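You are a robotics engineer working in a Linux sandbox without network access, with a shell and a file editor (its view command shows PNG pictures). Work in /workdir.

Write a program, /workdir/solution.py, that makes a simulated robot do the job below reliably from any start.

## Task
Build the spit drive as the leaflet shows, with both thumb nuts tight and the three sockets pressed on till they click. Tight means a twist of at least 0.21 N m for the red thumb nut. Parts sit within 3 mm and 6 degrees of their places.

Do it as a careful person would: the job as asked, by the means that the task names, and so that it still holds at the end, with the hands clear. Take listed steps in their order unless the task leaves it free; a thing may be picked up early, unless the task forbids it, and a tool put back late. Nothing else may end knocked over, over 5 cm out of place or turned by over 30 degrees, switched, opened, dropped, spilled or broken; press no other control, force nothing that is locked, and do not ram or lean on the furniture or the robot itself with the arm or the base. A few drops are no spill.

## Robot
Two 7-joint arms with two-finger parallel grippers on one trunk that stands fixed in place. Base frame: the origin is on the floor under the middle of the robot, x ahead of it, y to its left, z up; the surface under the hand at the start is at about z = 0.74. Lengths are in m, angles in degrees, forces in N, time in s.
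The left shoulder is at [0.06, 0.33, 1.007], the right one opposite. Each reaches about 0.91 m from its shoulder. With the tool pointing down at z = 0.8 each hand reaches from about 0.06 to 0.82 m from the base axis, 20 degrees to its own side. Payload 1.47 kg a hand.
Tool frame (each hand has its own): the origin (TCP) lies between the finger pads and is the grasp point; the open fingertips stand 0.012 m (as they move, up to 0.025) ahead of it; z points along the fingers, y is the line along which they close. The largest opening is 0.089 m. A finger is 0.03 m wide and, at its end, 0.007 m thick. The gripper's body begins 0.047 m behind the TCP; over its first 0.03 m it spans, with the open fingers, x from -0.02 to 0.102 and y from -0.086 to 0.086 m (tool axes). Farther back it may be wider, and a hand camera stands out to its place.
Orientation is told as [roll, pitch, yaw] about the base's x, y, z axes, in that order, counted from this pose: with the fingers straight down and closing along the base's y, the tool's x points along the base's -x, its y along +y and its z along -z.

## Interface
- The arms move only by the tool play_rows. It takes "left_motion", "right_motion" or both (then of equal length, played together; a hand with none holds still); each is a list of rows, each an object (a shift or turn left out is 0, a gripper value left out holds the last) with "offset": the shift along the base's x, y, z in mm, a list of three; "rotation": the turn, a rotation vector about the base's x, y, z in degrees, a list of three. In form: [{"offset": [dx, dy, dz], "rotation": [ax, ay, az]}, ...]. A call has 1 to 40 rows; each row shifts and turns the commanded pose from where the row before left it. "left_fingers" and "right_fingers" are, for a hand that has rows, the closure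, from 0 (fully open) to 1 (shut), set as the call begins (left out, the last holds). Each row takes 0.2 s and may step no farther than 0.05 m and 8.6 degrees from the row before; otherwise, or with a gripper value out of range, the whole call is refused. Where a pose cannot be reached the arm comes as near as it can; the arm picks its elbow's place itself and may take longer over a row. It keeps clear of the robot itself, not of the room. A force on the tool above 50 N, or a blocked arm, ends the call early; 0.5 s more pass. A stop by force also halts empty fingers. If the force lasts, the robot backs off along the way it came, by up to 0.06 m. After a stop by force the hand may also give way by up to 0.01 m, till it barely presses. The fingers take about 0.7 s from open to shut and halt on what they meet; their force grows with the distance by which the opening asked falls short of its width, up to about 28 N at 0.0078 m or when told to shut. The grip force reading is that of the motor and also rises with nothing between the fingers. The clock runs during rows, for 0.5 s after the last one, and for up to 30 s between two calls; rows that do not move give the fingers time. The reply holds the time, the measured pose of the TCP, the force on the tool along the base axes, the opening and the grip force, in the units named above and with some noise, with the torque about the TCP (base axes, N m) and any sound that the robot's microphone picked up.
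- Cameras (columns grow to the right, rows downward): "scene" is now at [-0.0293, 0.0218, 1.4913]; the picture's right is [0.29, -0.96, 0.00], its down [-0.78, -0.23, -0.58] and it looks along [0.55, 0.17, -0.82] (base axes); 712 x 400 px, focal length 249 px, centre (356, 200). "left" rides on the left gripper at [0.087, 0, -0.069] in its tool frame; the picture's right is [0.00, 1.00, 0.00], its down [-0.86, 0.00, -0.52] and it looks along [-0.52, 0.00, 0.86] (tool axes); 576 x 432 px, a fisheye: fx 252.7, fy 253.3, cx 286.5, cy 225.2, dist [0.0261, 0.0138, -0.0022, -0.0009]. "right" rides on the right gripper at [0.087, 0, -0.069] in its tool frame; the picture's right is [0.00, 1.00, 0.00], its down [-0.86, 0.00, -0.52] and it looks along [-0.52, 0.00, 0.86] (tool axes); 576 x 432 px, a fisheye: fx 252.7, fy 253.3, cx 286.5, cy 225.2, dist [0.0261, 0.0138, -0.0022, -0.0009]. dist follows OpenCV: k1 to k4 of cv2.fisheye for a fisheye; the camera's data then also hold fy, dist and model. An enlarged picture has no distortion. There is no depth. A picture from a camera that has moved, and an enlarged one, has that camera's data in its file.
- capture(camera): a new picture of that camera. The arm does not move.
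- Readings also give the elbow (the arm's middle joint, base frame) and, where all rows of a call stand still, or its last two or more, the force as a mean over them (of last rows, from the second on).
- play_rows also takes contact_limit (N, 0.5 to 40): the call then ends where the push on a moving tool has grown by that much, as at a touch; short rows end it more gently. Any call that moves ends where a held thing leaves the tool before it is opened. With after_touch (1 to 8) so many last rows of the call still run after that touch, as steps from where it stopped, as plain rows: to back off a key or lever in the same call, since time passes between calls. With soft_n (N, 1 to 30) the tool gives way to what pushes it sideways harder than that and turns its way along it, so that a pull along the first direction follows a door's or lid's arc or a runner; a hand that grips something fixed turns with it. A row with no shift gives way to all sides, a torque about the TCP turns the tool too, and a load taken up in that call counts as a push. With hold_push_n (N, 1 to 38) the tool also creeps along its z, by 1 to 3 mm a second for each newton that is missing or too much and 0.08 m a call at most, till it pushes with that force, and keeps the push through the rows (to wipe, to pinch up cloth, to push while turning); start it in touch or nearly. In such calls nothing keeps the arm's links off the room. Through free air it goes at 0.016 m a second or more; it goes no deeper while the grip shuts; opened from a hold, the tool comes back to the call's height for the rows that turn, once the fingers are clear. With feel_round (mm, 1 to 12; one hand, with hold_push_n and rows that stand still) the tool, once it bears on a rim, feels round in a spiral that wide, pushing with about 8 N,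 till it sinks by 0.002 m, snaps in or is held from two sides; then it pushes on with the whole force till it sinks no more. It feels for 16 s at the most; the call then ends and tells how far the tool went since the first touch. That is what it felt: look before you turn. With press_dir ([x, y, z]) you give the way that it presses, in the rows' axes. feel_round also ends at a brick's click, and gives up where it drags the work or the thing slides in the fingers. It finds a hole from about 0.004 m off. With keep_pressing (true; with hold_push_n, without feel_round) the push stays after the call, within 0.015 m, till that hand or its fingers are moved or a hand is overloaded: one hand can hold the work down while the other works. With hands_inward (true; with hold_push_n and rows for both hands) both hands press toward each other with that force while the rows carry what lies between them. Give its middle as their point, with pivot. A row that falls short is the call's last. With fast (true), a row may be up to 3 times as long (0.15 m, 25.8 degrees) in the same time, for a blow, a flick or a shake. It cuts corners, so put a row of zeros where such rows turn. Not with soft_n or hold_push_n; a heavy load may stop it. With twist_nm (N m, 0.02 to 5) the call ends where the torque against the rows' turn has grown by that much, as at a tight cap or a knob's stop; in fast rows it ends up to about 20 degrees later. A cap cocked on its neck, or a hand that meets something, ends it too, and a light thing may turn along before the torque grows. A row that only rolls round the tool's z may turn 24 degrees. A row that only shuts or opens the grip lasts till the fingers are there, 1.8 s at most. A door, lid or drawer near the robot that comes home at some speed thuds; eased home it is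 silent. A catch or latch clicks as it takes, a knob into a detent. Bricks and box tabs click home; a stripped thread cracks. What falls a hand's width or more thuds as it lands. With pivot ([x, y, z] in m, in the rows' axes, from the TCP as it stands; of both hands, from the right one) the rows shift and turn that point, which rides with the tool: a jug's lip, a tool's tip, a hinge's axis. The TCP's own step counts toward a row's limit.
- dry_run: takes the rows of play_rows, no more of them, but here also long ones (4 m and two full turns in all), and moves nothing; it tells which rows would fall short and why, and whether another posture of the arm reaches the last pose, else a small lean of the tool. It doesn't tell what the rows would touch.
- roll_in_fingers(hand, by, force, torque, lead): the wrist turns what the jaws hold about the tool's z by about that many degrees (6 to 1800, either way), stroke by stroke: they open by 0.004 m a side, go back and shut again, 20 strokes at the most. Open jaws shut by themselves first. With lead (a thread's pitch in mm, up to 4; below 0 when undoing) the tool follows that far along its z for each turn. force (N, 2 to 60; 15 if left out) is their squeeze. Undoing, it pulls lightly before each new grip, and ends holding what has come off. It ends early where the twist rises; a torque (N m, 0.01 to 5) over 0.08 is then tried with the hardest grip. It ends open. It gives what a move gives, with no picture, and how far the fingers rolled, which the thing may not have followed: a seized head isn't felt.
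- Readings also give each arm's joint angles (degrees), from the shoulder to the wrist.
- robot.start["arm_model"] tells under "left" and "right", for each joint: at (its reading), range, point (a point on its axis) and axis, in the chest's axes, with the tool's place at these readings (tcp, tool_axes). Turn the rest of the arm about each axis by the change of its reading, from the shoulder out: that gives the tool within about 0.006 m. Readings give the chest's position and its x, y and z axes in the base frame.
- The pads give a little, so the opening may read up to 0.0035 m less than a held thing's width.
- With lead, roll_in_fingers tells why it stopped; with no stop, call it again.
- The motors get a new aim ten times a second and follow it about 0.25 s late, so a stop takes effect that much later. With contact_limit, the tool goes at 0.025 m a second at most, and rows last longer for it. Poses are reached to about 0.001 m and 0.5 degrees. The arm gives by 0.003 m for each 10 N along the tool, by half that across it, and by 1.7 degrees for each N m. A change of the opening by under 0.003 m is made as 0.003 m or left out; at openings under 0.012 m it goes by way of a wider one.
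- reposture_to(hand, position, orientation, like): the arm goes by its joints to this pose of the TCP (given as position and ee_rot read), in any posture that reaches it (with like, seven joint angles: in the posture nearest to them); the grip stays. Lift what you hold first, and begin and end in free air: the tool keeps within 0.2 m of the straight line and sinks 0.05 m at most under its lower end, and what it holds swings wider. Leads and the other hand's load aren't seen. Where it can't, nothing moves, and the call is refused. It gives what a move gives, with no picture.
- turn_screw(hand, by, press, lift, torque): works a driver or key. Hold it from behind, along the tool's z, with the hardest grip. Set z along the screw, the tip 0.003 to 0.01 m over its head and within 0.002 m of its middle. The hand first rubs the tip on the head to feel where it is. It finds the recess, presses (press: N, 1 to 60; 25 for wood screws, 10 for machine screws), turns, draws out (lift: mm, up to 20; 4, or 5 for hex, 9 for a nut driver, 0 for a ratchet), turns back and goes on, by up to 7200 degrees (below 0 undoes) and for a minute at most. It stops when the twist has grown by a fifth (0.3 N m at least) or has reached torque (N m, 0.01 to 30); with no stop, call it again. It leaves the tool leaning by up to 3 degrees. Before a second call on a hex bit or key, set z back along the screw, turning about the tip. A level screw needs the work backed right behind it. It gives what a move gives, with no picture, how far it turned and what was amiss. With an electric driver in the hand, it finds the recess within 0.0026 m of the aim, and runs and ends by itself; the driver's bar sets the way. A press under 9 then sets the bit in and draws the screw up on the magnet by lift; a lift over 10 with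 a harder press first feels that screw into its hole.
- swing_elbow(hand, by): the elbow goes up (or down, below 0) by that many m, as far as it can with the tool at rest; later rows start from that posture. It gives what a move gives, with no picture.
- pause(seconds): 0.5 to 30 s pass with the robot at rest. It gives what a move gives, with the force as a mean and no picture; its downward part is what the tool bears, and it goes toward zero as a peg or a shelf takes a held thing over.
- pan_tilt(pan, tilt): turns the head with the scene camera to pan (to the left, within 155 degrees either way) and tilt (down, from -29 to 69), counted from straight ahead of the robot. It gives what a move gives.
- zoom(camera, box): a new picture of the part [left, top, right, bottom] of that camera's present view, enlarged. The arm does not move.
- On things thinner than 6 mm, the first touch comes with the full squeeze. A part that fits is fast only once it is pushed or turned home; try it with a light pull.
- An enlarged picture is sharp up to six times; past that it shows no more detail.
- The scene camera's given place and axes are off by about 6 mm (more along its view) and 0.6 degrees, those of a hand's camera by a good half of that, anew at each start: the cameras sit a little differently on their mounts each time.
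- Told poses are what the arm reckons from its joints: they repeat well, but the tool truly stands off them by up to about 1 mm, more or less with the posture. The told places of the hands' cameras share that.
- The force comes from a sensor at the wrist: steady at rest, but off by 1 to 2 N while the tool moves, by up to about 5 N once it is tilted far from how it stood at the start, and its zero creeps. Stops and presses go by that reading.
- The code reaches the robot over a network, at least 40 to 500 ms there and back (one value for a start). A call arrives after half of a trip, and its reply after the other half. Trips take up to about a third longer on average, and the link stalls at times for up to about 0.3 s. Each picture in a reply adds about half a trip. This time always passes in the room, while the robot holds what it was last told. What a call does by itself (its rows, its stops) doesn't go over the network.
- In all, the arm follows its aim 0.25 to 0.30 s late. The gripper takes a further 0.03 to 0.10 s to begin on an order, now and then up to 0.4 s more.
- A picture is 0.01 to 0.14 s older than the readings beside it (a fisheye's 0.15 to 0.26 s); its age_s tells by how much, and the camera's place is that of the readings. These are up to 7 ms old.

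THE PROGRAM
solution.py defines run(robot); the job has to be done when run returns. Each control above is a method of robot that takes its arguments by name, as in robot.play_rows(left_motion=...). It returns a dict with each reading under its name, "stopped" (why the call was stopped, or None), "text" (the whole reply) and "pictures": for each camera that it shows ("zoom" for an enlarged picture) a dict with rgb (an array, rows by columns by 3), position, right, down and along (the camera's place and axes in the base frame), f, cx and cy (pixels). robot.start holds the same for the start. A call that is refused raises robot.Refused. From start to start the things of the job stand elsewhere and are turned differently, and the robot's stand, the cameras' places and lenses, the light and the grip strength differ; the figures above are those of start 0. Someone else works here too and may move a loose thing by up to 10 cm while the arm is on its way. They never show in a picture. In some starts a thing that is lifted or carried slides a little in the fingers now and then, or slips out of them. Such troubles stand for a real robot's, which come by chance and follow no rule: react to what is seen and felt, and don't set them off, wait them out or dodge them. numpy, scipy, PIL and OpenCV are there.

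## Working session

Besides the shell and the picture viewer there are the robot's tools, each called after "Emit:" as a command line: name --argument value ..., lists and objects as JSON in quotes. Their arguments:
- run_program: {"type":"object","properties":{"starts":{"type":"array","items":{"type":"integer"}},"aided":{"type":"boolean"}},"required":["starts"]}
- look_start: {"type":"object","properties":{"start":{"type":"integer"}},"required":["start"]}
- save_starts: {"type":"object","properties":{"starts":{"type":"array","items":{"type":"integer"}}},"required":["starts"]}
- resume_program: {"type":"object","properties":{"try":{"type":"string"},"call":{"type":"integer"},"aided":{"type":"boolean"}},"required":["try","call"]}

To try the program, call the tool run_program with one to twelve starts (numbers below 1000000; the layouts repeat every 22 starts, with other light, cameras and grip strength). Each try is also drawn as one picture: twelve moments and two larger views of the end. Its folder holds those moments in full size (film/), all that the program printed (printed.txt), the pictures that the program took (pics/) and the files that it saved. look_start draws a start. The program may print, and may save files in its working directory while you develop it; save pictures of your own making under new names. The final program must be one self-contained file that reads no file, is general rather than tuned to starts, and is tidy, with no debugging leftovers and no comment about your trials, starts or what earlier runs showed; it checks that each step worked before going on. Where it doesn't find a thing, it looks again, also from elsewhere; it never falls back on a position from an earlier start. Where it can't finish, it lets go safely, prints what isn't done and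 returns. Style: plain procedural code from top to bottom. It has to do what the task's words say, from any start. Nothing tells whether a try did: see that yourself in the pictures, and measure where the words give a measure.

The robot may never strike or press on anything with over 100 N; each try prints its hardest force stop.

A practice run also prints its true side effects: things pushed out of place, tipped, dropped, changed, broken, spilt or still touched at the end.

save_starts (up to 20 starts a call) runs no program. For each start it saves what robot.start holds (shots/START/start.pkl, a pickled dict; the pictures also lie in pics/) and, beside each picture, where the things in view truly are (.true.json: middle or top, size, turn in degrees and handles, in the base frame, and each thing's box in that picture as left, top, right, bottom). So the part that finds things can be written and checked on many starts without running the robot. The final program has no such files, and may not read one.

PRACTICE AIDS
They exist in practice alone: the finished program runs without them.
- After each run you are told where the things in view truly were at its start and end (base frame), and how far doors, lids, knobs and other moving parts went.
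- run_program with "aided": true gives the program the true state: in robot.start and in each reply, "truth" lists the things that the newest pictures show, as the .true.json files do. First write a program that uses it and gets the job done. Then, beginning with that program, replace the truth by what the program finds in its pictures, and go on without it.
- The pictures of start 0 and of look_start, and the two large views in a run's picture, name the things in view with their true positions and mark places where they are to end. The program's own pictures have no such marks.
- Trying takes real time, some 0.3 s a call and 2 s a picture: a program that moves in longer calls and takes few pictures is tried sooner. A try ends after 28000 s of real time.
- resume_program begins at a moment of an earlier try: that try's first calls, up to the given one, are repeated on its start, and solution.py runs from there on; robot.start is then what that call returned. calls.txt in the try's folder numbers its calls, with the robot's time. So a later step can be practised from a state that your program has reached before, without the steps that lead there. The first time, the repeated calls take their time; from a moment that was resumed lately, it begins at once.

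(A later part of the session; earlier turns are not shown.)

```bash
cd /workdir/dev; cat p4_wire.py p5_room.py
```

```text
# ---------------------------------------------------------------- outlines
# An outline is an array of edge points about a thing's foot: place, direction, and whether the
# point goes round with the thing's yaw.

def edge_points(places, directions, spins):
    return np.column_stack([np.asarray(places) * MM, directions, np.full(len(places), float(spins))])


def ring(radius, z, facing=None, count=None):
    """A level circle (sizes in mm), or only its half that faces the given bearing."""
    count = count or int(16 + 2 * radius)
    if facing is None:
        angles = np.linspace(0, 360, count, endpoint=False)
    else:
        angles = facing + np.linspace(-75, 75, count // 2)
    c, s = toward(angles)
    return edge_points(np.c_[radius * c, radius * s, z + 0 * c], np.c_[-s, c, 0 * c], False)


def spokes(radius, z, count):
    """What a rim of teeth looks like whatever its yaw."""
    c, s = toward(np.linspace(0, 360, count, endpoint=False))
    return edge_points(np.c_[radius * c, radius * s, z + 0 * c], np.c_[c, s, 0 * c], False)


def lines(corners, spacing, spins=True):
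    pieces = []
    for a, b in zip(np.array(corners[:-1], float), np.array(corners[1:], float)):
        count = max(1, round(np.linalg.norm(b - a) / spacing))
        places = a + np.outer((np.arange(count) + 0.5) / count, b - a)
        pieces.append(edge_points(places, np.tile((b - a) / np.linalg.norm(b - a), (count, 1)), spins))
    return np.vstack(pieces)


def rectangle(x, y, z, spacing):
    return lines([[a * x / MM, b * y / MM, z] for a, b in ((-1, -1), (1, -1), (1, 1), (-1, 1), (-1, -1))], spacing)


def flanks(radius, low, high, facing):
    """The two sides of an upright cylinder as seen from a bearing."""
    feet = [radius * toward(facing + side) for side in (-87, 87)]
    return np.vstack([lines([[*foot, low], [*foot, high]], 2.5, False) for foot in feet])


def placed(outline, yaw, shift=(0, 0, 0)):
    result = outline.copy()
    spins = outline[:, 6] > 0
    for columns in (slice(0, 3), slice(3, 6)):
        result[spins, columns] = outline[spins, columns] @ turn_z(yaw).T
    result[:, :3] += shift
    return result


@lru_cache
def teeth(kind):
    """The top edges of a gear's teeth."""
    count, profile = TEETH[kind]
    root = profile[0][0]
    tooth = [lines([[r, side * w, 10] for r, w in profile], 3) for side in (-1, 1)]
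    tooth.append(placed(lines([[root, -1, 10], [root, 1, 10]], 3), 180 / count))
    return np.vstack([placed(np.vstack(tooth), 360 * k / count) for k in range(count)])


def square_hole():
    return lines([[7.2, 0, 32], [0, 7.2, 32], [-7.2, 0, 32], [0, -7.2, 32], [7.2, 0, 32]], 1.2)


def outline_of(kind, facing):
    """The edges of a thing that show from the bearing `facing`."""
    if kind == "brass gear":
        pieces = [teeth(kind), ring(4.9, 46), ring(5.9, 45, facing), ring(10, 33.5, facing), flanks(10, 14, 32, facing)]
    elif kind == "white gear":
        pieces = [teeth(kind), ring(4.3, 23.3), ring(5, 24), ring(9.8, 23.6), ring(10, 10, facing)]
    elif kind == "sleeve":
        pieces = [ring(4.3, 25.3), ring(5, 26), ring(9.3, 25.3), ring(9.3, 0, facing), flanks(9.3, 2, 24, facing)]
    elif kind == "thumb nut":
        pieces = [ring(4.2, 18.4), ring(4.8, 19), ring(14.5, 19), ring(14.7, 7, facing)]
    elif kind == "socket":
        pieces = [square_hole(), ring(13.35, 32), ring(13.35, 0, facing), flanks(13.35, 2, 30, facing)]
    elif kind == "pin":
        pieces = [ring(2.8, 0), ring(4, -1.2, facing), flanks(4, -12, -2, facing)]
    elif kind == "stud":
        pieces = [ring(3, 0), ring(4, -1, facing), flanks(4, -12, -2, facing)]
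    elif kind == "bar":
        holes = [placed(ring(radius, 8), 0, (place, 0, 0))
                 for place, radius in zip(POSTS[[0, 1, 3, 5, 6]], (5.2, 10.9, 10.9, 10.9, 5.2))]
        pieces = holes + [rectangle(*BAR_HALF, 8, 6)]
    elif kind == "rest":
        pieces = [placed(rectangle(*REST_ENDS, 0, 4), 0, (side * REST_HALF[0], 0, 0)) for side in (-1, 1)]
        pieces += [lines([[-135, side * REST_HALF[1] / MM, -8], [135, side * REST_HALF[1] / MM, -8]], 10) for side in (-1, 1)]
    elif kind == "deck":
        x, y = np.array(BASE_HALF) / MM
        pieces = [lines([[side * x, -y, 0], [side * x, y, 0]], 2.5) for side in (-1, 1)]
        pieces += [lines([[-x, side * y, 0], [x, side * y, 0]], 6) for side in (-1, 1)]
        pieces += [placed(ring(3, 0, count=8), 0, (place, 0, top - DECK)) for place, top in zip(POSTS, POST_TOPS)]
    elif kind == "base":
        pieces = [placed(outline_of("stud" if abs(place) == STUD else "pin", facing - 90), 0, (place, 0, top - DECK))
                  for place, top in zip(POSTS, POST_TOPS)] + [rectangle(*BASE_HALF, 0, 14)]
    else:
        corners = [[side * LEAFLET_HALF, -up * LEAFLET_LEAN, up * LEAFLET_HEIGHT]
                   for side, up in ((-1, 0), (1, 0), (1, 1), (-1, 1), (-1, 0))]
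        pieces = [lines(np.array(corners) / MM + 2 * UP, 20)]
    outline = np.vstack(pieces)
    if kind in ("bar", "rest", "deck", "base"):
        outline[:, 6] = 1
    return outline


# ---------------------------------------------------------------- matching outlines

def edge_field(view, blur, power):
    """Each pixel's edge direction as a doubled angle; power 1 leaves the contrast out."""
    blur = round(max(blur, 0.8) * 2) / 2
    if (blur, power) not in view.edges:
        image = cv2.GaussianBlur(np.sqrt(view.rgb.astype(np.float32) + 8), (0, 0), blur)
        gx, gy = cv2.Sobel(image, cv2.CV_32F, 1, 0), cv2.Sobel(image, cv2.CV_32F, 0, 1)
        energy = (gx * gx + gy * gy).sum(2)
        scale = (energy + 4 * np.median(energy) + 0.02 / blur ** 2) ** -power
        view.edges[blur, power] = np.dstack([(gx * gx - gy * gy).sum(2) * scale, 2 * (gx * gy).sum(2) * scale])
    return view.edges[blur, power]


def edge_scores(view, outline, shifts, blur, power=1.0):
    """How well the picture's edges follow the outline at each of the shifts (blur in m)."""
    distance = np.linalg.norm(shifts.mean(0) + outline[:, :3].mean(0) - view.position)
    field = edge_field(view, blur * view.f / distance, power).astype(np.float32)
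    points = ((outline[:, :3] - view.position) @ view.axes).astype(np.float32)
    along = (outline[:, 3:6] @ view.axes).astype(np.float32)
    cx, cy, f = np.float32([*view.centre, view.f])
    scores = []
    for batch in np.array_split((shifts @ view.axes).astype(np.float32), len(shifts) // 4000 + 1):
        depth = np.maximum(batch[:, 2:] + points[:, 2], 0.001)
        x, y = (batch[:, :1] + points[:, 0]) / depth, (batch[:, 1:2] + points[:, 1]) / depth
        dx, dy = along[:, 0] - x * along[:, 2], along[:, 1] - y * along[:, 2]
        edge = cv2.remap(field, cx + f * x, cy + f * y, cv2.INTER_LINEAR)
        agreement = edge[..., 0] * (dy * dy - dx * dx) - edge[..., 1] * 2 * dx * dy
        scores.append((agreement / (dx * dx + dy * dy + 1e-9)).mean(1))
    return np.concatenate(scores)


def grid_of(*axes):
    return np.stack(np.meshgrid(*axes, indexing="ij"), -1).reshape(-1, len(axes))


def fit(view, outline, start, span, step, finest=0.1 * MM):
    """Fit [x, y, z, yaw, lean] within start +- span, from a grid of that step down to a fine one.

    The lean is about the y axis. Returns the pose and its quality, from 0 (no such edges) to 1.
    """
    def posed(yaw, lean):
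        result, axes = placed(outline, yaw), turn_y(lean)
        return np.c_[(result[:, :3] - middle) @ axes.T + middle, result[:, 3:6] @ axes.T]

    middle = UP * outline[:, 2].mean()
    best, span = np.array(start, float), np.array(span, float)
    reach = np.linalg.norm(outline[:, :3] - middle, axis=1).max()
    while True:
        steps = np.r_[[step] * 3, [np.degrees(1.5 * step / reach)] * 2]
        ranges = [b + s * np.arange(-n, n + 1) for b, s, n in zip(best, steps, np.ceil(span / steps - 1e-6))]
        shifts, turns = grid_of(*ranges[:3]), grid_of(*ranges[3:])
        scores = np.array([edge_scores(view, posed(*turn), shifts, 0.5 * step, 0.8) for turn in turns])
        i, j = np.unravel_index(scores.argmax(), scores.shape)
        best = np.r_[shifts[j], turns[i]]
        if step <= finest:
            break
        span, step = np.where(span > 0, steps, 0), step / 2
    edges = posed(*best[3:])
    shown = in_picture(view, edges[:, :3] + best[:3], 0).mean()
    quality = edge_scores(view, edges, best[None, :3], 0.25 * MM)[0] / max(shown, 0.4)
    return np.r_[best[:3] + middle - turn_y(best[4]) @ middle, best[3:]], quality


def fit_upright(view, kind, foot, reach, step=1.2 * MM):
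    """Fit a thing that stands upright near a known place."""
    outline = outline_of(kind, bearing(view.position - foot))
    return fit(view, outline, [*foot, 0, 0], [reach, reach, 0, KINDS[kind].period / 2 if kind in KINDS else 0, 0], step)


def fit_held(view, kind, foot, yaw, head, span):
    """Fit a part between the fingers, in axes that are turned to the head: it can only lean about y."""
    frame = turn_z(head)
    turned = SimpleNamespace(**{**vars(view), "position": view.position @ frame, "axes": frame.T @ view.axes})
    outline = placed(outline_of(kind, 0), yaw - head)
    if "gear" in kind:
        ahead, aside = outline[:, 0], abs(outline[:, 1])
        outline = outline[(outline[:, 6] == 0) | (ahead > 0.003 + 0.4 * (KINDS[kind].radius - aside))]
    pose, quality = fit(turned, outline, [*foot @ frame, 0, 0], span, (1.5 if kind == "bar" else 0.9) * MM)
    return frame @ pose[:3], pose[3] + yaw, pose[4], quality


# ---------------------------------------------------------------- room for the gripper

def box(pose, xs, ys):
    corners = np.array([[xs[0], ys[0]], [xs[1], ys[0]], [xs[1], ys[1]], [xs[0], ys[1]]])
    return pose[:2] + corners @ turn_z(pose[2])[:2, :2].T


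def disc(centre, radius):
    return centre[:2] + radius * toward(np.arange(0, 360, 15)).T


def height_map(job, parts, apart=(9, 9)):
    """How high the fixtures and these parts stand, without the round things at the point `apart`."""
    def around(half):
        return -half, half

    blocks = [(DECK, box(job.base, *map(around, BASE_HALF))),
              (TABLE + 0.007, box(job.base, around(BASE_HALF[0] + 0.021), around(0.012)))]
    blocks.append((REST, box(job.rest, *map(around, REST_HALF))))
    blocks += [(REST + 0.004, box(job.rest, end + np.array(around(REST_ENDS[0])), around(REST_ENDS[1])))
               for end in around(REST_HALF[0])]
    blocks += [(TABLE + (up + 0.04) * LEAFLET_HEIGHT,
                box(job.leaflet, around(LEAFLET_HALF), (-LEAFLET_FOOT, -up * LEAFLET_LEAN)))
               for up in np.linspace(0, 1, 26)]
    rounds = [(post_top(job, post), 0.004, 0) for post in range(len(POSTS))]
    for part in parts:
        if part.kind == "bar":
            blocks.append((part.foot[2] + 0.008, box(np.r_[part.foot[:2], part.yaw], *map(around, BAR_HALF))))
        else:
            rounds += [(part.foot, radius, top) for radius, _, top in KINDS[part.kind].tiers]
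    blocks += [(foot[2] + top, disc(foot, radius)) for foot, radius, top in rounds if distance(foot, apart) > 0.004]
    heights = np.full(MAP_SHAPE, TABLE, np.float32)
    for top, corners in sorted(blocks, key=lambda block: block[0]):
        cells = ((corners - MAP_CORNER) / MAP_CELL)[:, ::-1]
        cv2.fillConvexPoly(heights, (16 * cells).round().astype(np.int32), float(top), shift=4)
    return heights


def widened(heights, margin):
    size = 2 * round(margin / MAP_CELL) + 1
    return cv2.dilate(heights, cv2.getStructuringElement(cv2.MORPH_ELLIPSE, (size, size)))


def height_at(heights, points):
    cells = np.clip(((points[..., :2] - MAP_CORNER) / MAP_CELL).round().astype(int), 0, np.array(MAP_SHAPE) - 1)
    return heights[cells[..., 0], cells[..., 1]]


def under_deck(job, points, margin=0.0):
    """Whether points are in the room between the base's legs, and clear of its gearbox and motor."""
    along, across, z = np.moveaxis((points - np.r_[job.base[:2], 0]) @ turn_z(job.base[2]), -1, 0)
    gearbox = (abs(along) < 0.036 + margin) & (abs(across) < 0.034 + margin)
    motor = (abs(along + 0.08) < 0.05 + margin) & (abs(across) < 0.016 + margin)
    return ((abs(along) < BASE_HALF[0] - 0.005 - margin) & (abs(across) < BASE_HALF[1] + 0.004 + margin)
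            & (z > TABLE) & (z < DECK - 0.005 - margin) & ~gearbox & ~motor)


def in_free_air(job, heights, points, margin=0.0):
    return (points[..., 2] > height_at(heights, points)) | under_deck(job, points, margin)


def gripper_points(opening):
    """Points on the gripper's skin, in the tool frame."""
    half, tip = opening / 2 / MM, tip_depth(opening) / MM
    finger = [(0, tip - 41), (0, tip), (7, tip), (7, tip - 6), (15, tip - 9), (15, tip - 41), (48, -46), (48, -75)]
    points = [lines([[x, side * (half + y), z] for y, z in finger], 5)[:, :3]
              for side in (-1, 1) for x in (-16, -8, 0, 8, 16)]
    for sizes in (((-22, 22, 6), (-52, 52, 12), (-47, -100, 3)), ((22, 105, 10), (-18, 18, 5), (-62, -100, 2)),
                  ((-57, -22, 5), (-30, 30, 7), (-84, -123, 2)), ((-60, 60, 4), (-60, 60, 4), (-150, -300, 4))):
        points.append(MM * grid_of(*(np.linspace(*size) for size in sizes)))
    return np.vstack(points)


def gap_under(heights, points, pose):
    """How far the tool's points could sink from that pose before one touches."""
    points = pose[:3] + points @ tool_axes(*pose[3:]).T
    return (points[:, 2] - height_at(heights, points)).min()


def hovering(pose):
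    return np.r_[pose[:2], HOVER, pose[3:]]


def vantage(job, hand, point, z, turn=0.0, tilt=0.0):
    """A pose over a point, or as near it as the arm reaches, with the head turned from outward."""
    out = outward(job, hand, point)
    pose = np.r_[point[:2], z, out + turn, tilt]
    while stretch(job, hand, pose) > FULL_STRETCH - 0.005:
        pose[:2] -= 0.005 * toward(out)
    return pose


def free_ways(job, hand, start, goal, points):
    """Ways with as much room as there is: straight, drawn back from the leaflet, or alongside the base."""
    routes = [[start, goal]]
    for back, z in ((0.04, HOVER), (0.1, HOVER), (0.18, HOVER), (0.28, HOVER), (0.15, 1.08)):
        routes.append([start] + [np.r_[pose[0] - back, pose[1], max(pose[2], z), pose[3:]] for pose in (start, goal)] + [goal])
    for x in job.base[0] + np.array([-0.125, 0.105]) if job.held else []:
        routes += [[start, np.r_[x, goal[1:]], goal], [start, np.r_[x, start[1:]], np.r_[x, goal[1:]], goal]]
    ways = [np.array([start] + [pose for a, b in zip(route, route[1:]) for pose in poses_between(a, b, 0.018, 6)])
            for route in routes]
    heights = height_map(job, job.parts)
    for margin in (0.02, 0.008, 0.002):
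        wide = widened(heights, margin)
        free = [(route, poses) for route, poses in zip(routes, ways)
                if all(gap_under(wide, points, pose) > 0.004 and stretch(job, hand, pose) < FULL_STRETCH + 0.004
                       for pose in poses[1:])]
        if free:
            return free
    raise Trouble("there is no free way for the hand")


def skimming(job, ways, points):
    """The lowest of these ways, brought down near to what is under it: a part that slips won't fall far.

    It still passes over any loose part, wherever that may have been moved to.
    """
    tallest = max([KINDS[part.kind].height for part in job.parts if part.post is None], default=0)
    wide = widened(np.maximum(height_map(job, job.parts), TABLE + tallest + 3 * MM - SKIM), 0.02)
    for poses in ways:
        least = np.minimum([pose[2] - gap_under(wide, points, pose) + SKIM for pose in poses], poses[:, 2])
        apart = abs(np.arange(len(poses)) - np.arange(len(poses))[:, None])
        poses[:, 2] = (least - 0.018 * np.maximum(apart - 1, 0)).max(1)
    lowest = min(poses[:, 2].min() for poses in ways)
    return min(ways, key=lambda poses: np.sum(poses[:, 2] - lowest + 0.015))


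def travel(job, hand, goal, **options):
    """Bring a hand to a pose in free air; the other hand makes way, and an arm that has twisted is set right."""
    twisted = abs(job.reading[hand + "_joint angles"][2]) > 40 and distance(pose_of(job, hand), goal) > 0.1
    if job.busy != hand or twisted and not job.held:
        park(job)
    job.busy, job.base = hand, job.bases.get(hand, job.base)
    follow_way(job, hand, goal, **options)


def follow_way(job, hand, goal, **options):
    """A held part first goes straight up."""
    start, points = pose_of(job, hand), gripper_points(max(opening_of(job, hand), options.get("opening", 0)))
    if job.held:
        points = np.vstack([points, job.held.points])
        poses = skimming(job, [poses for _, poses in free_ways(job, hand, hovering(start), goal, points)], points)
        stopped = move(job, hand, poses[0], *poses, step=0.026, **options)
        check_grip(job, hand)
    else:
        stopped = move(job, hand, *free_ways(job, hand, start, goal, points)[0][0][1:], **options)
    if stopped:
        raise Trouble(f"the {hand} hand was stopped on its way: {stopped}")


def take_parked_posture(job, hand):
    call(job, "reposture_to", hand=hand, position=PARKED[hand][:3].tolist(),
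         orientation=[0, 0, float(wrap(PARKED[hand][3] - 180))], like=PARKED_JOINTS)


def is_high(job, hand):
    """Whether a hand is over all that may stand on the table."""
    return pose_of(job, hand)[2] > HIGH - 0.01


def park(job):
    if job.busy:
        (move if is_high(job, job.busy) else follow_way)(job, job.busy, PARKED[job.busy])
        take_parked_posture(job, job.busy)
        job.busy = None


# ---------------------------------------------------------------- choosing grips

def grip_pose(kind, foot, head, tilt=0, shift=0, higher=0):
    """The tool pose that holds an upright part, with the fingertips as low as that kind allows."""
    cosine, sine = toward(tilt)
    tips = max(foot[2] + KINDS[kind].floor + higher, TABLE + 2 * MM)
    z = tips + tip_depth(KINDS[kind].width) * cosine + 0.016 * abs(sine)
    return np.r_[foot[:2] + shift * toward(head), z, head, tilt]


def station_costs(job, part, foot, heads, turn):
    """For each hand, grip and head, how awkward it is to hold the part at a place; inf where it can't be."""
    heights = height_map(job, [other for other in job.parts if other is not part], foot)
    maps = [(cost, widened(heights, margin)) for margin, cost in ((0.002, 70), (0.004, 25), (0.008, 10), (0.012, 0))]
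    points = gripper_points(KINDS[part.kind].width + PLAY)
    turns = np.array([turn_z(head).T for head in heads])
    costs = np.full((len(HANDS), len(GRIPS), len(heads)), np.inf)
    for g, (tilt, shift, higher) in enumerate(GRIPS):
        if tilt * shift > 0 and abs(tilt) > 18:
            continue
        axes = tool_axes(0, tilt)
        skin = foot + (grip_pose(part.kind, foot, 0, *GRIPS[g])[:3] - foot + points @ axes.T) @ turns
        tight = np.full(len(heads), np.inf)
        for cost, wide in maps:
            tight[(skin[..., 2] - height_at(wide, skin)).min(1) > MM] = cost
        for index, hand in enumerate(HANDS):
            wrist = wrap(heads - outward(job, hand, foot))
            reach = wrist_distance(job, hand, np.r_[foot[:2], HOVER] + shift * turns[:, 0], axes[:, 2] @ turns)
            cost = (tight + 0.06 * abs(wrist - turn) + 0.3 * np.maximum(abs(wrist) - 120, 0) + 200 * np.maximum(reach - 0.6, 0)
                    + 0.5 * abs(tilt) + 6 * (shift != 0) + 45 * (higher != 0))
            costs[index, g] = np.where((abs(wrist) <= WRIST_RANGE) & (reach <= FULL_STRETCH), cost, np.inf)
    return costs


def plan_move(job, part, goal, goal_yaw, turn, hands=HANDS):
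    """The least awkward way for one hand to take a part to a goal; `turn` is the head it likes best."""
    period = KINDS[part.kind].period or 6
    steps = np.arange(0, 360, 6)
    heads = part.yaw + steps, part.yaw + wrap(goal_yaw - part.yaw, period) + steps
    taking, putting = (station_costs(job, part, foot, options, turn) for foot, options in zip((part.foot, goal), heads))
    if part.kind == "bar":
        taking[..., steps % 180 > 0] = np.inf
    best = SimpleNamespace(cost=np.inf)
    for hand in hands:
        index = HANDS.index(hand)
        outs = outward(job, hand, part.foot), outward(job, hand, goal)
        first, last = (out + wrap(options - out) for out, options in zip(outs, heads))
        costs = taking[index][:, :, None] + putting[index][:, None, :] + 0.03 * abs(last - first[:, None])
        costs += 0.03 * abs(first - pose_of(job, hand)[3])[:, None] + 4 * (hand != job.busy)
        costs[:, (steps - steps[:, None]) % period > 0] = np.inf
        g, i, j = np.unravel_index(costs.argmin(), costs.shape)
        if costs[g, i, j] < best.cost:
            best = SimpleNamespace(cost=costs[g, i, j], hand=hand, goal=goal, yaw=goal_yaw,
                                   take=grip_pose(part.kind, part.foot, first[i], *GRIPS[g]),
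                                   put=grip_pose(part.kind, goal, last[j], *GRIPS[g]))
    return best


def free_places(job, part, room=0.025):
    """Places on the table with room round them, amid the things that are known to stand on it."""
    known = np.vstack([job.ground, box(job.base, *[(-half, half) for half in BASE_HALF]), job.leaflet[:2], job.rest[:2]])
    places = grid_of(np.arange(0.2, 0.9, 0.02), np.arange(-0.7, 0.7, 0.02), [TABLE])
    wide = widened(height_map(job, [other for other in job.parts if other is not part]), KINDS[part.kind].radius + room)
    return places[(Delaunay(known).find_simplex(places[:, :2]) >= 0) & (height_at(wide, places) < TABLE + MM)]


def plan_relay(job, part, goal, goal_yaw, turn):
    """The first of two moves that take a part to a goal by way of the table."""
    places = free_places(job, part)
    farther = np.max([np.linalg.norm(places[:, :2] - job.shoulder[hand][:2], axis=1) for hand in HANDS], axis=0)
    best, tried = SimpleNamespace(cost=np.inf), [part.foot]
    others = [other for other in job.parts if other is not part]
    for place in places[np.argsort(farther)]:
        if len(tried) > 6 or min(distance(place, other) for other in tried) < 0.07:
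            continue
        tried.append(place)
        first = plan_move(job, part, place, part.yaw, turn)
        later = SimpleNamespace(**{**vars(job), "parts": others})
        first.cost += plan_move(later, SimpleNamespace(kind=part.kind, foot=place, yaw=part.yaw), goal, goal_yaw, turn).cost
        best = min(best, first, key=lambda plan: plan.cost)
    return best
```

Emit:
run_program --starts '[22,26,2,8,10,16,33,54]' --aided true

```text
start 22: the program ran to its end; ended at 19 s after 11 calls; force stops 0; side effects: none; picture: runs/046_start22/film.png
truly, at the start (base frame, m): large brass gear middle [0.676, 0.308, 0.763], turned 22.0 degrees; large brass gear middle [0.586, 0.49, 0.763], turned -28.0 degrees; large brass gear middle [0.463, 0.516, 0.763], turned 135.0 degrees; small white gear middle [0.761, -0.156, 0.752], turned 71.0 degrees; spacer sleeve middle [0.453, 0.608, 0.753], turned 97.0 degrees; small white gear middle [0.493, -0.242, 0.752], turned -52.0 degrees; spacer sleeve middle [0.339, 0.32, 0.753], turned -162.0 degrees; blue bearing bar middle [0.434, 0.24, 0.758], turned -93.0 degrees; red thumb nut middle [0.395, -0.215, 0.749], turned 168.0 degrees; red thumb nut middle [0.51, -0.046, 0.749], turned -60.0 degrees; black spit socket middle [0.348, -0.157, 0.756], turned -149.0 degrees; black spit socket middle [0.437, -0.097, 0.756], turned 139.0 degrees; black spit socket middle [0.711, -0.289, 0.756], turned 67.0 degrees; bar rest middle [0.434, 0.24, 0.747], turned -93.0 degrees
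truly, at the end (base frame, m): large brass gear middle [0.676, 0.308, 0.763], turned 22.0 degrees; large brass gear middle [0.586, 0.49, 0.763], turned -28.0 degrees; large brass gear middle [0.463, 0.516, 0.763], turned 135.0 degrees; small white gear middle [0.761, -0.156, 0.752], turned 71.0 degrees; spacer sleeve middle [0.453, 0.608, 0.753], turned 97.0 degrees; small white gear middle [0.493, -0.242, 0.752], turned -52.0 degrees; spacer sleeve middle [0.339, 0.32, 0.753], turned -162.0 degrees; blue bearing bar middle [0.434, 0.24, 0.758], turned -93.0 degrees; red thumb nut middle [0.395, -0.215, 0.749], turned 168.0 degrees; red thumb nut middle [0.51, -0.046, 0.749], turned -60.0 degrees; black spit socket middle [0.348, -0.157, 0.756], turned -149.0 degrees; black spit socket middle [0.437, -0.097, 0.756], turned 139.0 degrees; black spit socket middle [0.711, -0.289, 0.756], turned 67.0 degrees; bar rest middle [0.434, 0.24, 0.747], turned -93.0 degrees

start 26: the program ran to its end; ended at 18 s after 11 calls; force stops 0; side effects: none; picture: runs/046_start26/film.png
truly, at the start (base frame, m): large brass gear middle [0.561, 0.284, 0.763], turned 77.0 degrees; large brass gear middle [0.389, 0.594, 0.763], turned 26.0 degrees; large brass gear middle [0.351, 0.418, 0.763], turned -159.0 degrees; small white gear middle [0.376, -0.261, 0.752], turned 159.0 degrees; spacer sleeve middle [0.602, 0.386, 0.753], turned -78.0 degrees; small white gear middle [0.399, -0.171, 0.752], turned -48.0 degrees; spacer sleeve middle [0.435, 0.388, 0.753], turned -98.0 degrees; blue bearing bar middle [0.301, 0.108, 0.758], turned -84.0 degrees; red thumb nut middle [0.507, -0.056, 0.749], turned 174.0 degrees; red thumb nut middle [0.438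, -0.288, 0.749], turned 2.0 degrees; black spit socket middle [0.508, -0.173, 0.756], turned 168.0 degrees; black spit socket middle [0.395, 0.123, 0.756], turned 162.0 degrees; black spit socket middle [0.558, -0.089, 0.756], turned -121.0 degrees; bar rest middle [0.301, 0.108, 0.747], turned -84.0 degrees; leaflet middle [0.772, 0.251, 0.873], turned -103.0 degrees
truly, at the end (base frame, m): large brass gear middle [0.561, 0.284, 0.763], turned 77.0 degrees; large brass gear middle [0.389, 0.594, 0.763], turned 26.0 degrees; large brass gear middle [0.351, 0.418, 0.763], turned -159.0 degrees; small white gear middle [0.376, -0.261, 0.752], turned 159.0 degrees; spacer sleeve middle [0.602, 0.386, 0.753], turned -78.0 degrees; small white gear middle [0.399, -0.171, 0.752], turned -48.0 degrees; spacer sleeve middle [0.435, 0.388, 0.753], turned -98.0 degrees; blue bearing bar middle [0.301, 0.108, 0.758], turned -84.0 degrees; red thumb nut middle [0.507, -0.056, 0.749], turned 174.0 degrees; red thumb nut middle [0.438, -0.288, 0.749], turned 2.0 degrees; black spit socket middle [0.508, -0.173, 0.756], turned 168.0 degrees; black spit socket middle [0.395, 0.123, 0.756], turned 162.0 degrees; black spit socket middle [0.558, -0.089, 0.756], turned -121.0 degrees; bar rest middle [0.301, 0.108, 0.747], turned -84.0 degrees

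start 2: the program ran to its end; ended at 19 s after 11 calls; force stops 0; side effects: none; picture: runs/046_start2/film.png
truly, at the start (base frame, m): large brass gear middle [0.686, 0.162, 0.763], turned 111.0 degrees; large brass gear middle [0.59, 0.453, 0.763], turned -147.0 degrees; large brass gear middle [0.548, 0.216, 0.763], turned -41.0 degrees; small white gear middle [0.741, -0.328, 0.752], turned 174.0 degrees; spacer sleeve middle [0.698, 0.244, 0.753], turned 40.0 degrees; small white gear middle [0.541, -0.446, 0.752], turned -109.0 degrees; spacer sleeve middle [0.676, 0.299, 0.753], turned -126.0 degrees; blue bearing bar middle [0.398, 0.017, 0.758], turned -101.0 degrees; red thumb nut middle [0.656, -0.047, 0.749], turned -15.0 degrees; red thumb nut middle [0.385, -0.238, 0.749], turned -177.0 degrees; black spit socket middle [0.504, -0.542, 0.756], turned -112.0 degrees; black spit socket middle [0.339, -0.301, 0.756], turned 109.0 degrees; black spit socket middle [0.411, -0.493, 0.756], turned 13.0 degrees; bar rest middle [0.398, 0.017, 0.747], turned -101.0 degrees
truly, at the end (base frame, m): large brass gear middle [0.686, 0.162, 0.763], turned 111.0 degrees; large brass gear middle [0.59, 0.453, 0.763], turned -147.0 degrees; large brass gear middle [0.548, 0.216, 0.763], turned -41.0 degrees; small white gear middle [0.741, -0.328, 0.752], turned 174.0 degrees; spacer sleeve middle [0.698, 0.244, 0.753], turned 40.0 degrees; small white gear middle [0.541, -0.446, 0.752], turned -109.0 degrees; spacer sleeve middle [0.676, 0.299, 0.753], turned -126.0 degrees; blue bearing bar middle [0.398, 0.017, 0.758], turned -101.0 degrees; red thumb nut middle [0.656, -0.047, 0.749], turned -15.0 degrees; red thumb nut middle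 [0.385, -0.238, 0.749], turned -177.0 degrees; black spit socket middle [0.504, -0.542, 0.756], turned -112.0 degrees; black spit socket middle [0.339, -0.301, 0.756], turned 109.0 degrees; black spit socket middle [0.411, -0.493, 0.756], turned 13.0 degrees; bar rest middle [0.398, 0.017, 0.747], turned -101.0 degrees

start 8: the program ran to its end; ended at 20 s after 11 calls; force stops 0; side effects: none; picture: runs/046_start8/film.png
truly, at the start (base frame, m): large brass gear middle [0.623, 0.276, 0.763], turned -46.0 degrees; large brass gear middle [0.607, 0.488, 0.763], turned 17.0 degrees; large brass gear middle [0.406, 0.276, 0.763], turned -137.0 degrees; small white gear middle [0.645, -0.349, 0.752], turned 63.0 degrees; spacer sleeve middle [0.515, 0.466, 0.753], turned -105.0 degrees; small white gear middle [0.642, -0.222, 0.752], turned -30.0 degrees; spacer sleeve middle [0.383, 0.034, 0.753], turned -129.0 degrees; blue bearing bar middle [0.485, -0.031, 0.758], turned -91.0 degrees; red thumb nut middle [0.377, -0.325, 0.749], turned -2.0 degrees; red thumb nut middle [0.553, -0.526, 0.749], turned 84.0 degrees; black spit socket middle [0.466, -0.297, 0.756], turned 92.0 degrees; black spit socket middle [0.691, -0.471, 0.756], turned -157.0 degrees; black spit socket middle [0.534, -0.358, 0.756], turned 148.0 degrees; bar rest middle [0.485, -0.031, 0.747], turned -91.0 degrees
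truly, at the end (base frame, m): large brass gear middle [0.623, 0.276, 0.763], turned -46.0 degrees; large brass gear middle [0.607, 0.488, 0.763], turned 17.0 degrees; large brass gear middle [0.406, 0.276, 0.763], turned -137.0 degrees; small white gear middle [0.645, -0.349, 0.752], turned 63.0 degrees; spacer sleeve middle [0.515, 0.466, 0.753], turned -105.0 degrees; small white gear middle [0.642, -0.222, 0.752], turned -30.0 degrees; spacer sleeve middle [0.383, 0.034, 0.753], turned -129.0 degrees; blue bearing bar middle [0.485, -0.031, 0.758], turned -91.0 degrees; red thumb nut middle [0.377, -0.325, 0.749], turned -2.0 degrees; red thumb nut middle [0.553, -0.526, 0.749], turned 84.0 degrees; black spit socket middle [0.466, -0.297, 0.756], turned 92.0 degrees; black spit socket middle [0.691, -0.471, 0.756], turned -157.0 degrees; black spit socket middle [0.534, -0.358, 0.756], turned 148.0 degrees; bar rest middle [0.485, -0.031, 0.747], turned -91.0 degrees

start 10: the program ran to its end; ended at 22 s after 11 calls; force stops 0; side effects: none; picture: runs/046_start10/film.png
truly, at the start (base frame, m): large brass gear middle [0.509, 0.282, 0.763], turned 159.0 degrees; large brass gear middle [0.661, 0.379, 0.763], turned -144.0 degrees; large brass gear middle [0.682, 0.071, 0.763], turned -112.0 degrees; small white gear middle [0.637, -0.301, 0.752], turned -125.0 degrees; spacer sleeve middle [0.543, 0.38, 0.753], turned -3.0 degrees; small white gear middle [0.39, -0.284, 0.752], turned -11.0 degrees; spacer sleeve middle [0.409, 0.371, 0.753], turned -117.0 degrees; blue bearing bar middle [0.49, -0.028, 0.758], turned -99.0 degrees; red thumb nut middle [0.667, -0.47, 0.749], turned 129.0 degrees; red thumb nut middle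 [0.667, -0.173, 0.749], turned -44.0 degrees; black spit socket middle [0.543, -0.34, 0.756], turned 177.0 degrees; black spit socket middle [0.543, -0.273, 0.756], turned -109.0 degrees; black spit socket middle [0.752, -0.385, 0.756], turned -116.0 degrees; bar rest middle [0.49, -0.028, 0.747], turned -99.0 degrees
truly, at the end (base frame, m): large brass gear middle [0.509, 0.282, 0.763], turned 159.0 degrees; large brass gear middle [0.661, 0.379, 0.763], turned -144.0 degrees; large brass gear middle [0.682, 0.071, 0.763], turned -112.0 degrees; small white gear middle [0.637, -0.301, 0.752], turned -125.0 degrees; spacer sleeve middle [0.543, 0.38, 0.753], turned -3.0 degrees; small white gear middle [0.39, -0.284, 0.752], turned -11.0 degrees; spacer sleeve middle [0.409, 0.371, 0.753], turned -117.0 degrees; blue bearing bar middle [0.49, -0.028, 0.758], turned -99.0 degrees; red thumb nut middle [0.667, -0.47, 0.749], turned 129.0 degrees; red thumb nut middle [0.667, -0.173, 0.749], turned -44.0 degrees; black spit socket middle [0.543, -0.34, 0.756], turned 177.0 degrees; black spit socket middle [0.543, -0.273, 0.756], turned -109.0 degrees; black spit socket middle [0.752, -0.385, 0.756], turned -116.0 degrees; bar rest middle [0.49, -0.028, 0.747], turned -99.0 degrees

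start 16: the program ran to its end; ended at 18 s after 11 calls; force stops 0; side effects: none; picture: runs/046_start16/film.png
truly, at the start (base frame, m): large brass gear middle [0.654, 0.224, 0.763], turned 6.0 degrees; large brass gear middle [0.661, 0.332, 0.763], turned -4.0 degrees; large brass gear middle [0.591, 0.467, 0.763], turned -163.0 degrees; small white gear middle [0.596, -0.31, 0.752], turned 109.0 degrees; spacer sleeve middle [0.401, 0.319, 0.753], turned -138.0 degrees; small white gear middle [0.729, -0.266, 0.752], turned 83.0 degrees; spacer sleeve middle [0.528, 0.386, 0.753], turned -111.0 degrees; blue bearing bar middle [0.49, 0.088, 0.758], turned -94.0 degrees; red thumb nut middle [0.363, -0.123, 0.749], turned 25.0 degrees; red thumb nut middle [0.595, -0.392, 0.749], turned 43.0 degrees; black spit socket middle [0.684, -0.021, 0.756], turned -141.0 degrees; black spit socket middle [0.666, -0.092, 0.756], turned 80.0 degrees; black spit socket middle [0.532, -0.177, 0.756], turned -167.0 degrees; bar rest middle [0.49, 0.088, 0.747], turned -94.0 degrees
truly, at the end (base frame, m): large brass gear middle [0.654, 0.224, 0.763], turned 6.0 degrees; large brass gear middle [0.661, 0.332, 0.763], turned -4.0 degrees; large brass gear middle [0.591, 0.467, 0.763], turned -163.0 degrees; small white gear middle [0.596, -0.31, 0.752], turned 109.0 degrees; spacer sleeve middle [0.401, 0.319, 0.753], turned -138.0 degrees; small white gear middle [0.729, -0.266, 0.752], turned 83.0 degrees; spacer sleeve middle [0.528, 0.386, 0.753], turned -111.0 degrees; blue bearing bar middle [0.49, 0.088, 0.758], turned -94.0 degrees; red thumb nut middle [0.363, -0.123, 0.749], turned 25.0 degrees; red thumb nut middle [0.595, -0.392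, 0.749], turned 43.0 degrees; black spit socket middle [0.684, -0.021, 0.756], turned -141.0 degrees; black spit socket middle [0.666, -0.092, 0.756], turned 80.0 degrees; black spit socket middle [0.532, -0.177, 0.756], turned -167.0 degrees; bar rest middle [0.49, 0.088, 0.747], turned -94.0 degrees

start 33: the program ran to its end; ended at 18 s after 11 calls; force stops 0; side effects: none; picture: runs/046_start33/film.png
truly, at the start (base frame, m): large brass gear middle [0.582, 0.209, 0.763], turned 130.0 degrees; large brass gear middle [0.517, 0.596, 0.763], turned -85.0 degrees; large brass gear middle [0.331, 0.529, 0.763], turned -139.0 degrees; small white gear middle [0.552, -0.077, 0.752], turned 118.0 degrees; spacer sleeve middle [0.567, 0.45, 0.753], turned -161.0 degrees; small white gear middle [0.384, -0.217, 0.752], turned -30.0 degrees; spacer sleeve middle [0.318, 0.353, 0.753], turned 147.0 degrees; blue bearing bar middle [0.289, 0.099, 0.758], turned -89.0 degrees; red thumb nut middle [0.586, 0.081, 0.749], turned 10.0 degrees; red thumb nut middle [0.402, -0.355, 0.749], turned 39.0 degrees; black spit socket middle [0.379, -0.132, 0.756], turned -14.0 degrees; black spit socket middle [0.636, -0.142, 0.756], turned 132.0 degrees; black spit socket middle [0.403, -0.037, 0.756], turned -123.0 degrees; bar rest middle [0.289, 0.099, 0.747], turned -89.0 degrees; leaflet middle [0.78, 0.156, 0.873], turned -96.0 degrees
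truly, at the end (base frame, m): large brass gear middle [0.582, 0.209, 0.763], turned 130.0 degrees; large brass gear middle [0.517, 0.596, 0.763], turned -85.0 degrees; large brass gear middle [0.331, 0.529, 0.763], turned -139.0 degrees; small white gear middle [0.552, -0.077, 0.752], turned 118.0 degrees; spacer sleeve middle [0.567, 0.45, 0.753], turned -161.0 degrees; small white gear middle [0.384, -0.217, 0.752], turned -30.0 degrees; spacer sleeve middle [0.318, 0.353, 0.753], turned 147.0 degrees; blue bearing bar middle [0.289, 0.099, 0.758], turned -89.0 degrees; red thumb nut middle [0.586, 0.081, 0.749], turned 10.0 degrees; red thumb nut middle [0.402, -0.355, 0.749], turned 39.0 degrees; black spit socket middle [0.379, -0.132, 0.756], turned -14.0 degrees; black spit socket middle [0.636, -0.142, 0.756], turned 132.0 degrees; black spit socket middle [0.403, -0.037, 0.756], turned -123.0 degrees; bar rest middle [0.289, 0.099, 0.747], turned -89.0 degrees

start 54: the program ran to its end; ended at 19 s after 11 calls; force stops 0; side effects: none; picture: runs/046_start54/film.png
truly, at the start (base frame, m): large brass gear middle [0.509, 0.282, 0.763], turned 159.0 degrees; large brass gear middle [0.661, 0.379, 0.763], turned -144.0 degrees; large brass gear middle [0.682, 0.071, 0.763], turned -112.0 degrees; small white gear middle [0.637, -0.301, 0.752], turned -125.0 degrees; spacer sleeve middle [0.543, 0.38, 0.753], turned -3.0 degrees; small white gear middle [0.39, -0.284, 0.752], turned -11.0 degrees; spacer sleeve middle [0.409, 0.371, 0.753], turned -117.0 degrees; blue bearing bar middle [0.49, -0.028, 0.758], turned -99.0 degrees; red thumb nut middle [0.667, -0.47, 0.749], turned 129.0 degrees; red thumb nut middle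 [0.667, -0.173, 0.749], turned -44.0 degrees; black spit socket middle [0.543, -0.34, 0.756], turned 177.0 degrees; black spit socket middle [0.543, -0.273, 0.756], turned -109.0 degrees; black spit socket middle [0.752, -0.385, 0.756], turned -116.0 degrees; bar rest middle [0.49, -0.028, 0.747], turned -99.0 degrees
truly, at the end (base frame, m): large brass gear middle [0.509, 0.282, 0.763], turned 159.0 degrees; large brass gear middle [0.661, 0.379, 0.763], turned -144.0 degrees; large brass gear middle [0.682, 0.071, 0.763], turned -112.0 degrees; small white gear middle [0.637, -0.301, 0.752], turned -125.0 degrees; spacer sleeve middle [0.543, 0.38, 0.753], turned -3.0 degrees; small white gear middle [0.39, -0.284, 0.752], turned -11.0 degrees; spacer sleeve middle [0.409, 0.371, 0.753], turned -117.0 degrees; blue bearing bar middle [0.49, -0.028, 0.758], turned -99.0 degrees; red thumb nut middle [0.667, -0.47, 0.749], turned 129.0 degrees; red thumb nut middle [0.667, -0.173, 0.749], turned -44.0 degrees; black spit socket middle [0.543, -0.34, 0.756], turned 177.0 degrees; black spit socket middle [0.543, -0.273, 0.756], turned -109.0 degrees; black spit socket middle [0.752, -0.385, 0.756], turned -116.0 degrees; bar rest middle [0.49, -0.028, 0.747], turned -99.0 degrees
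```

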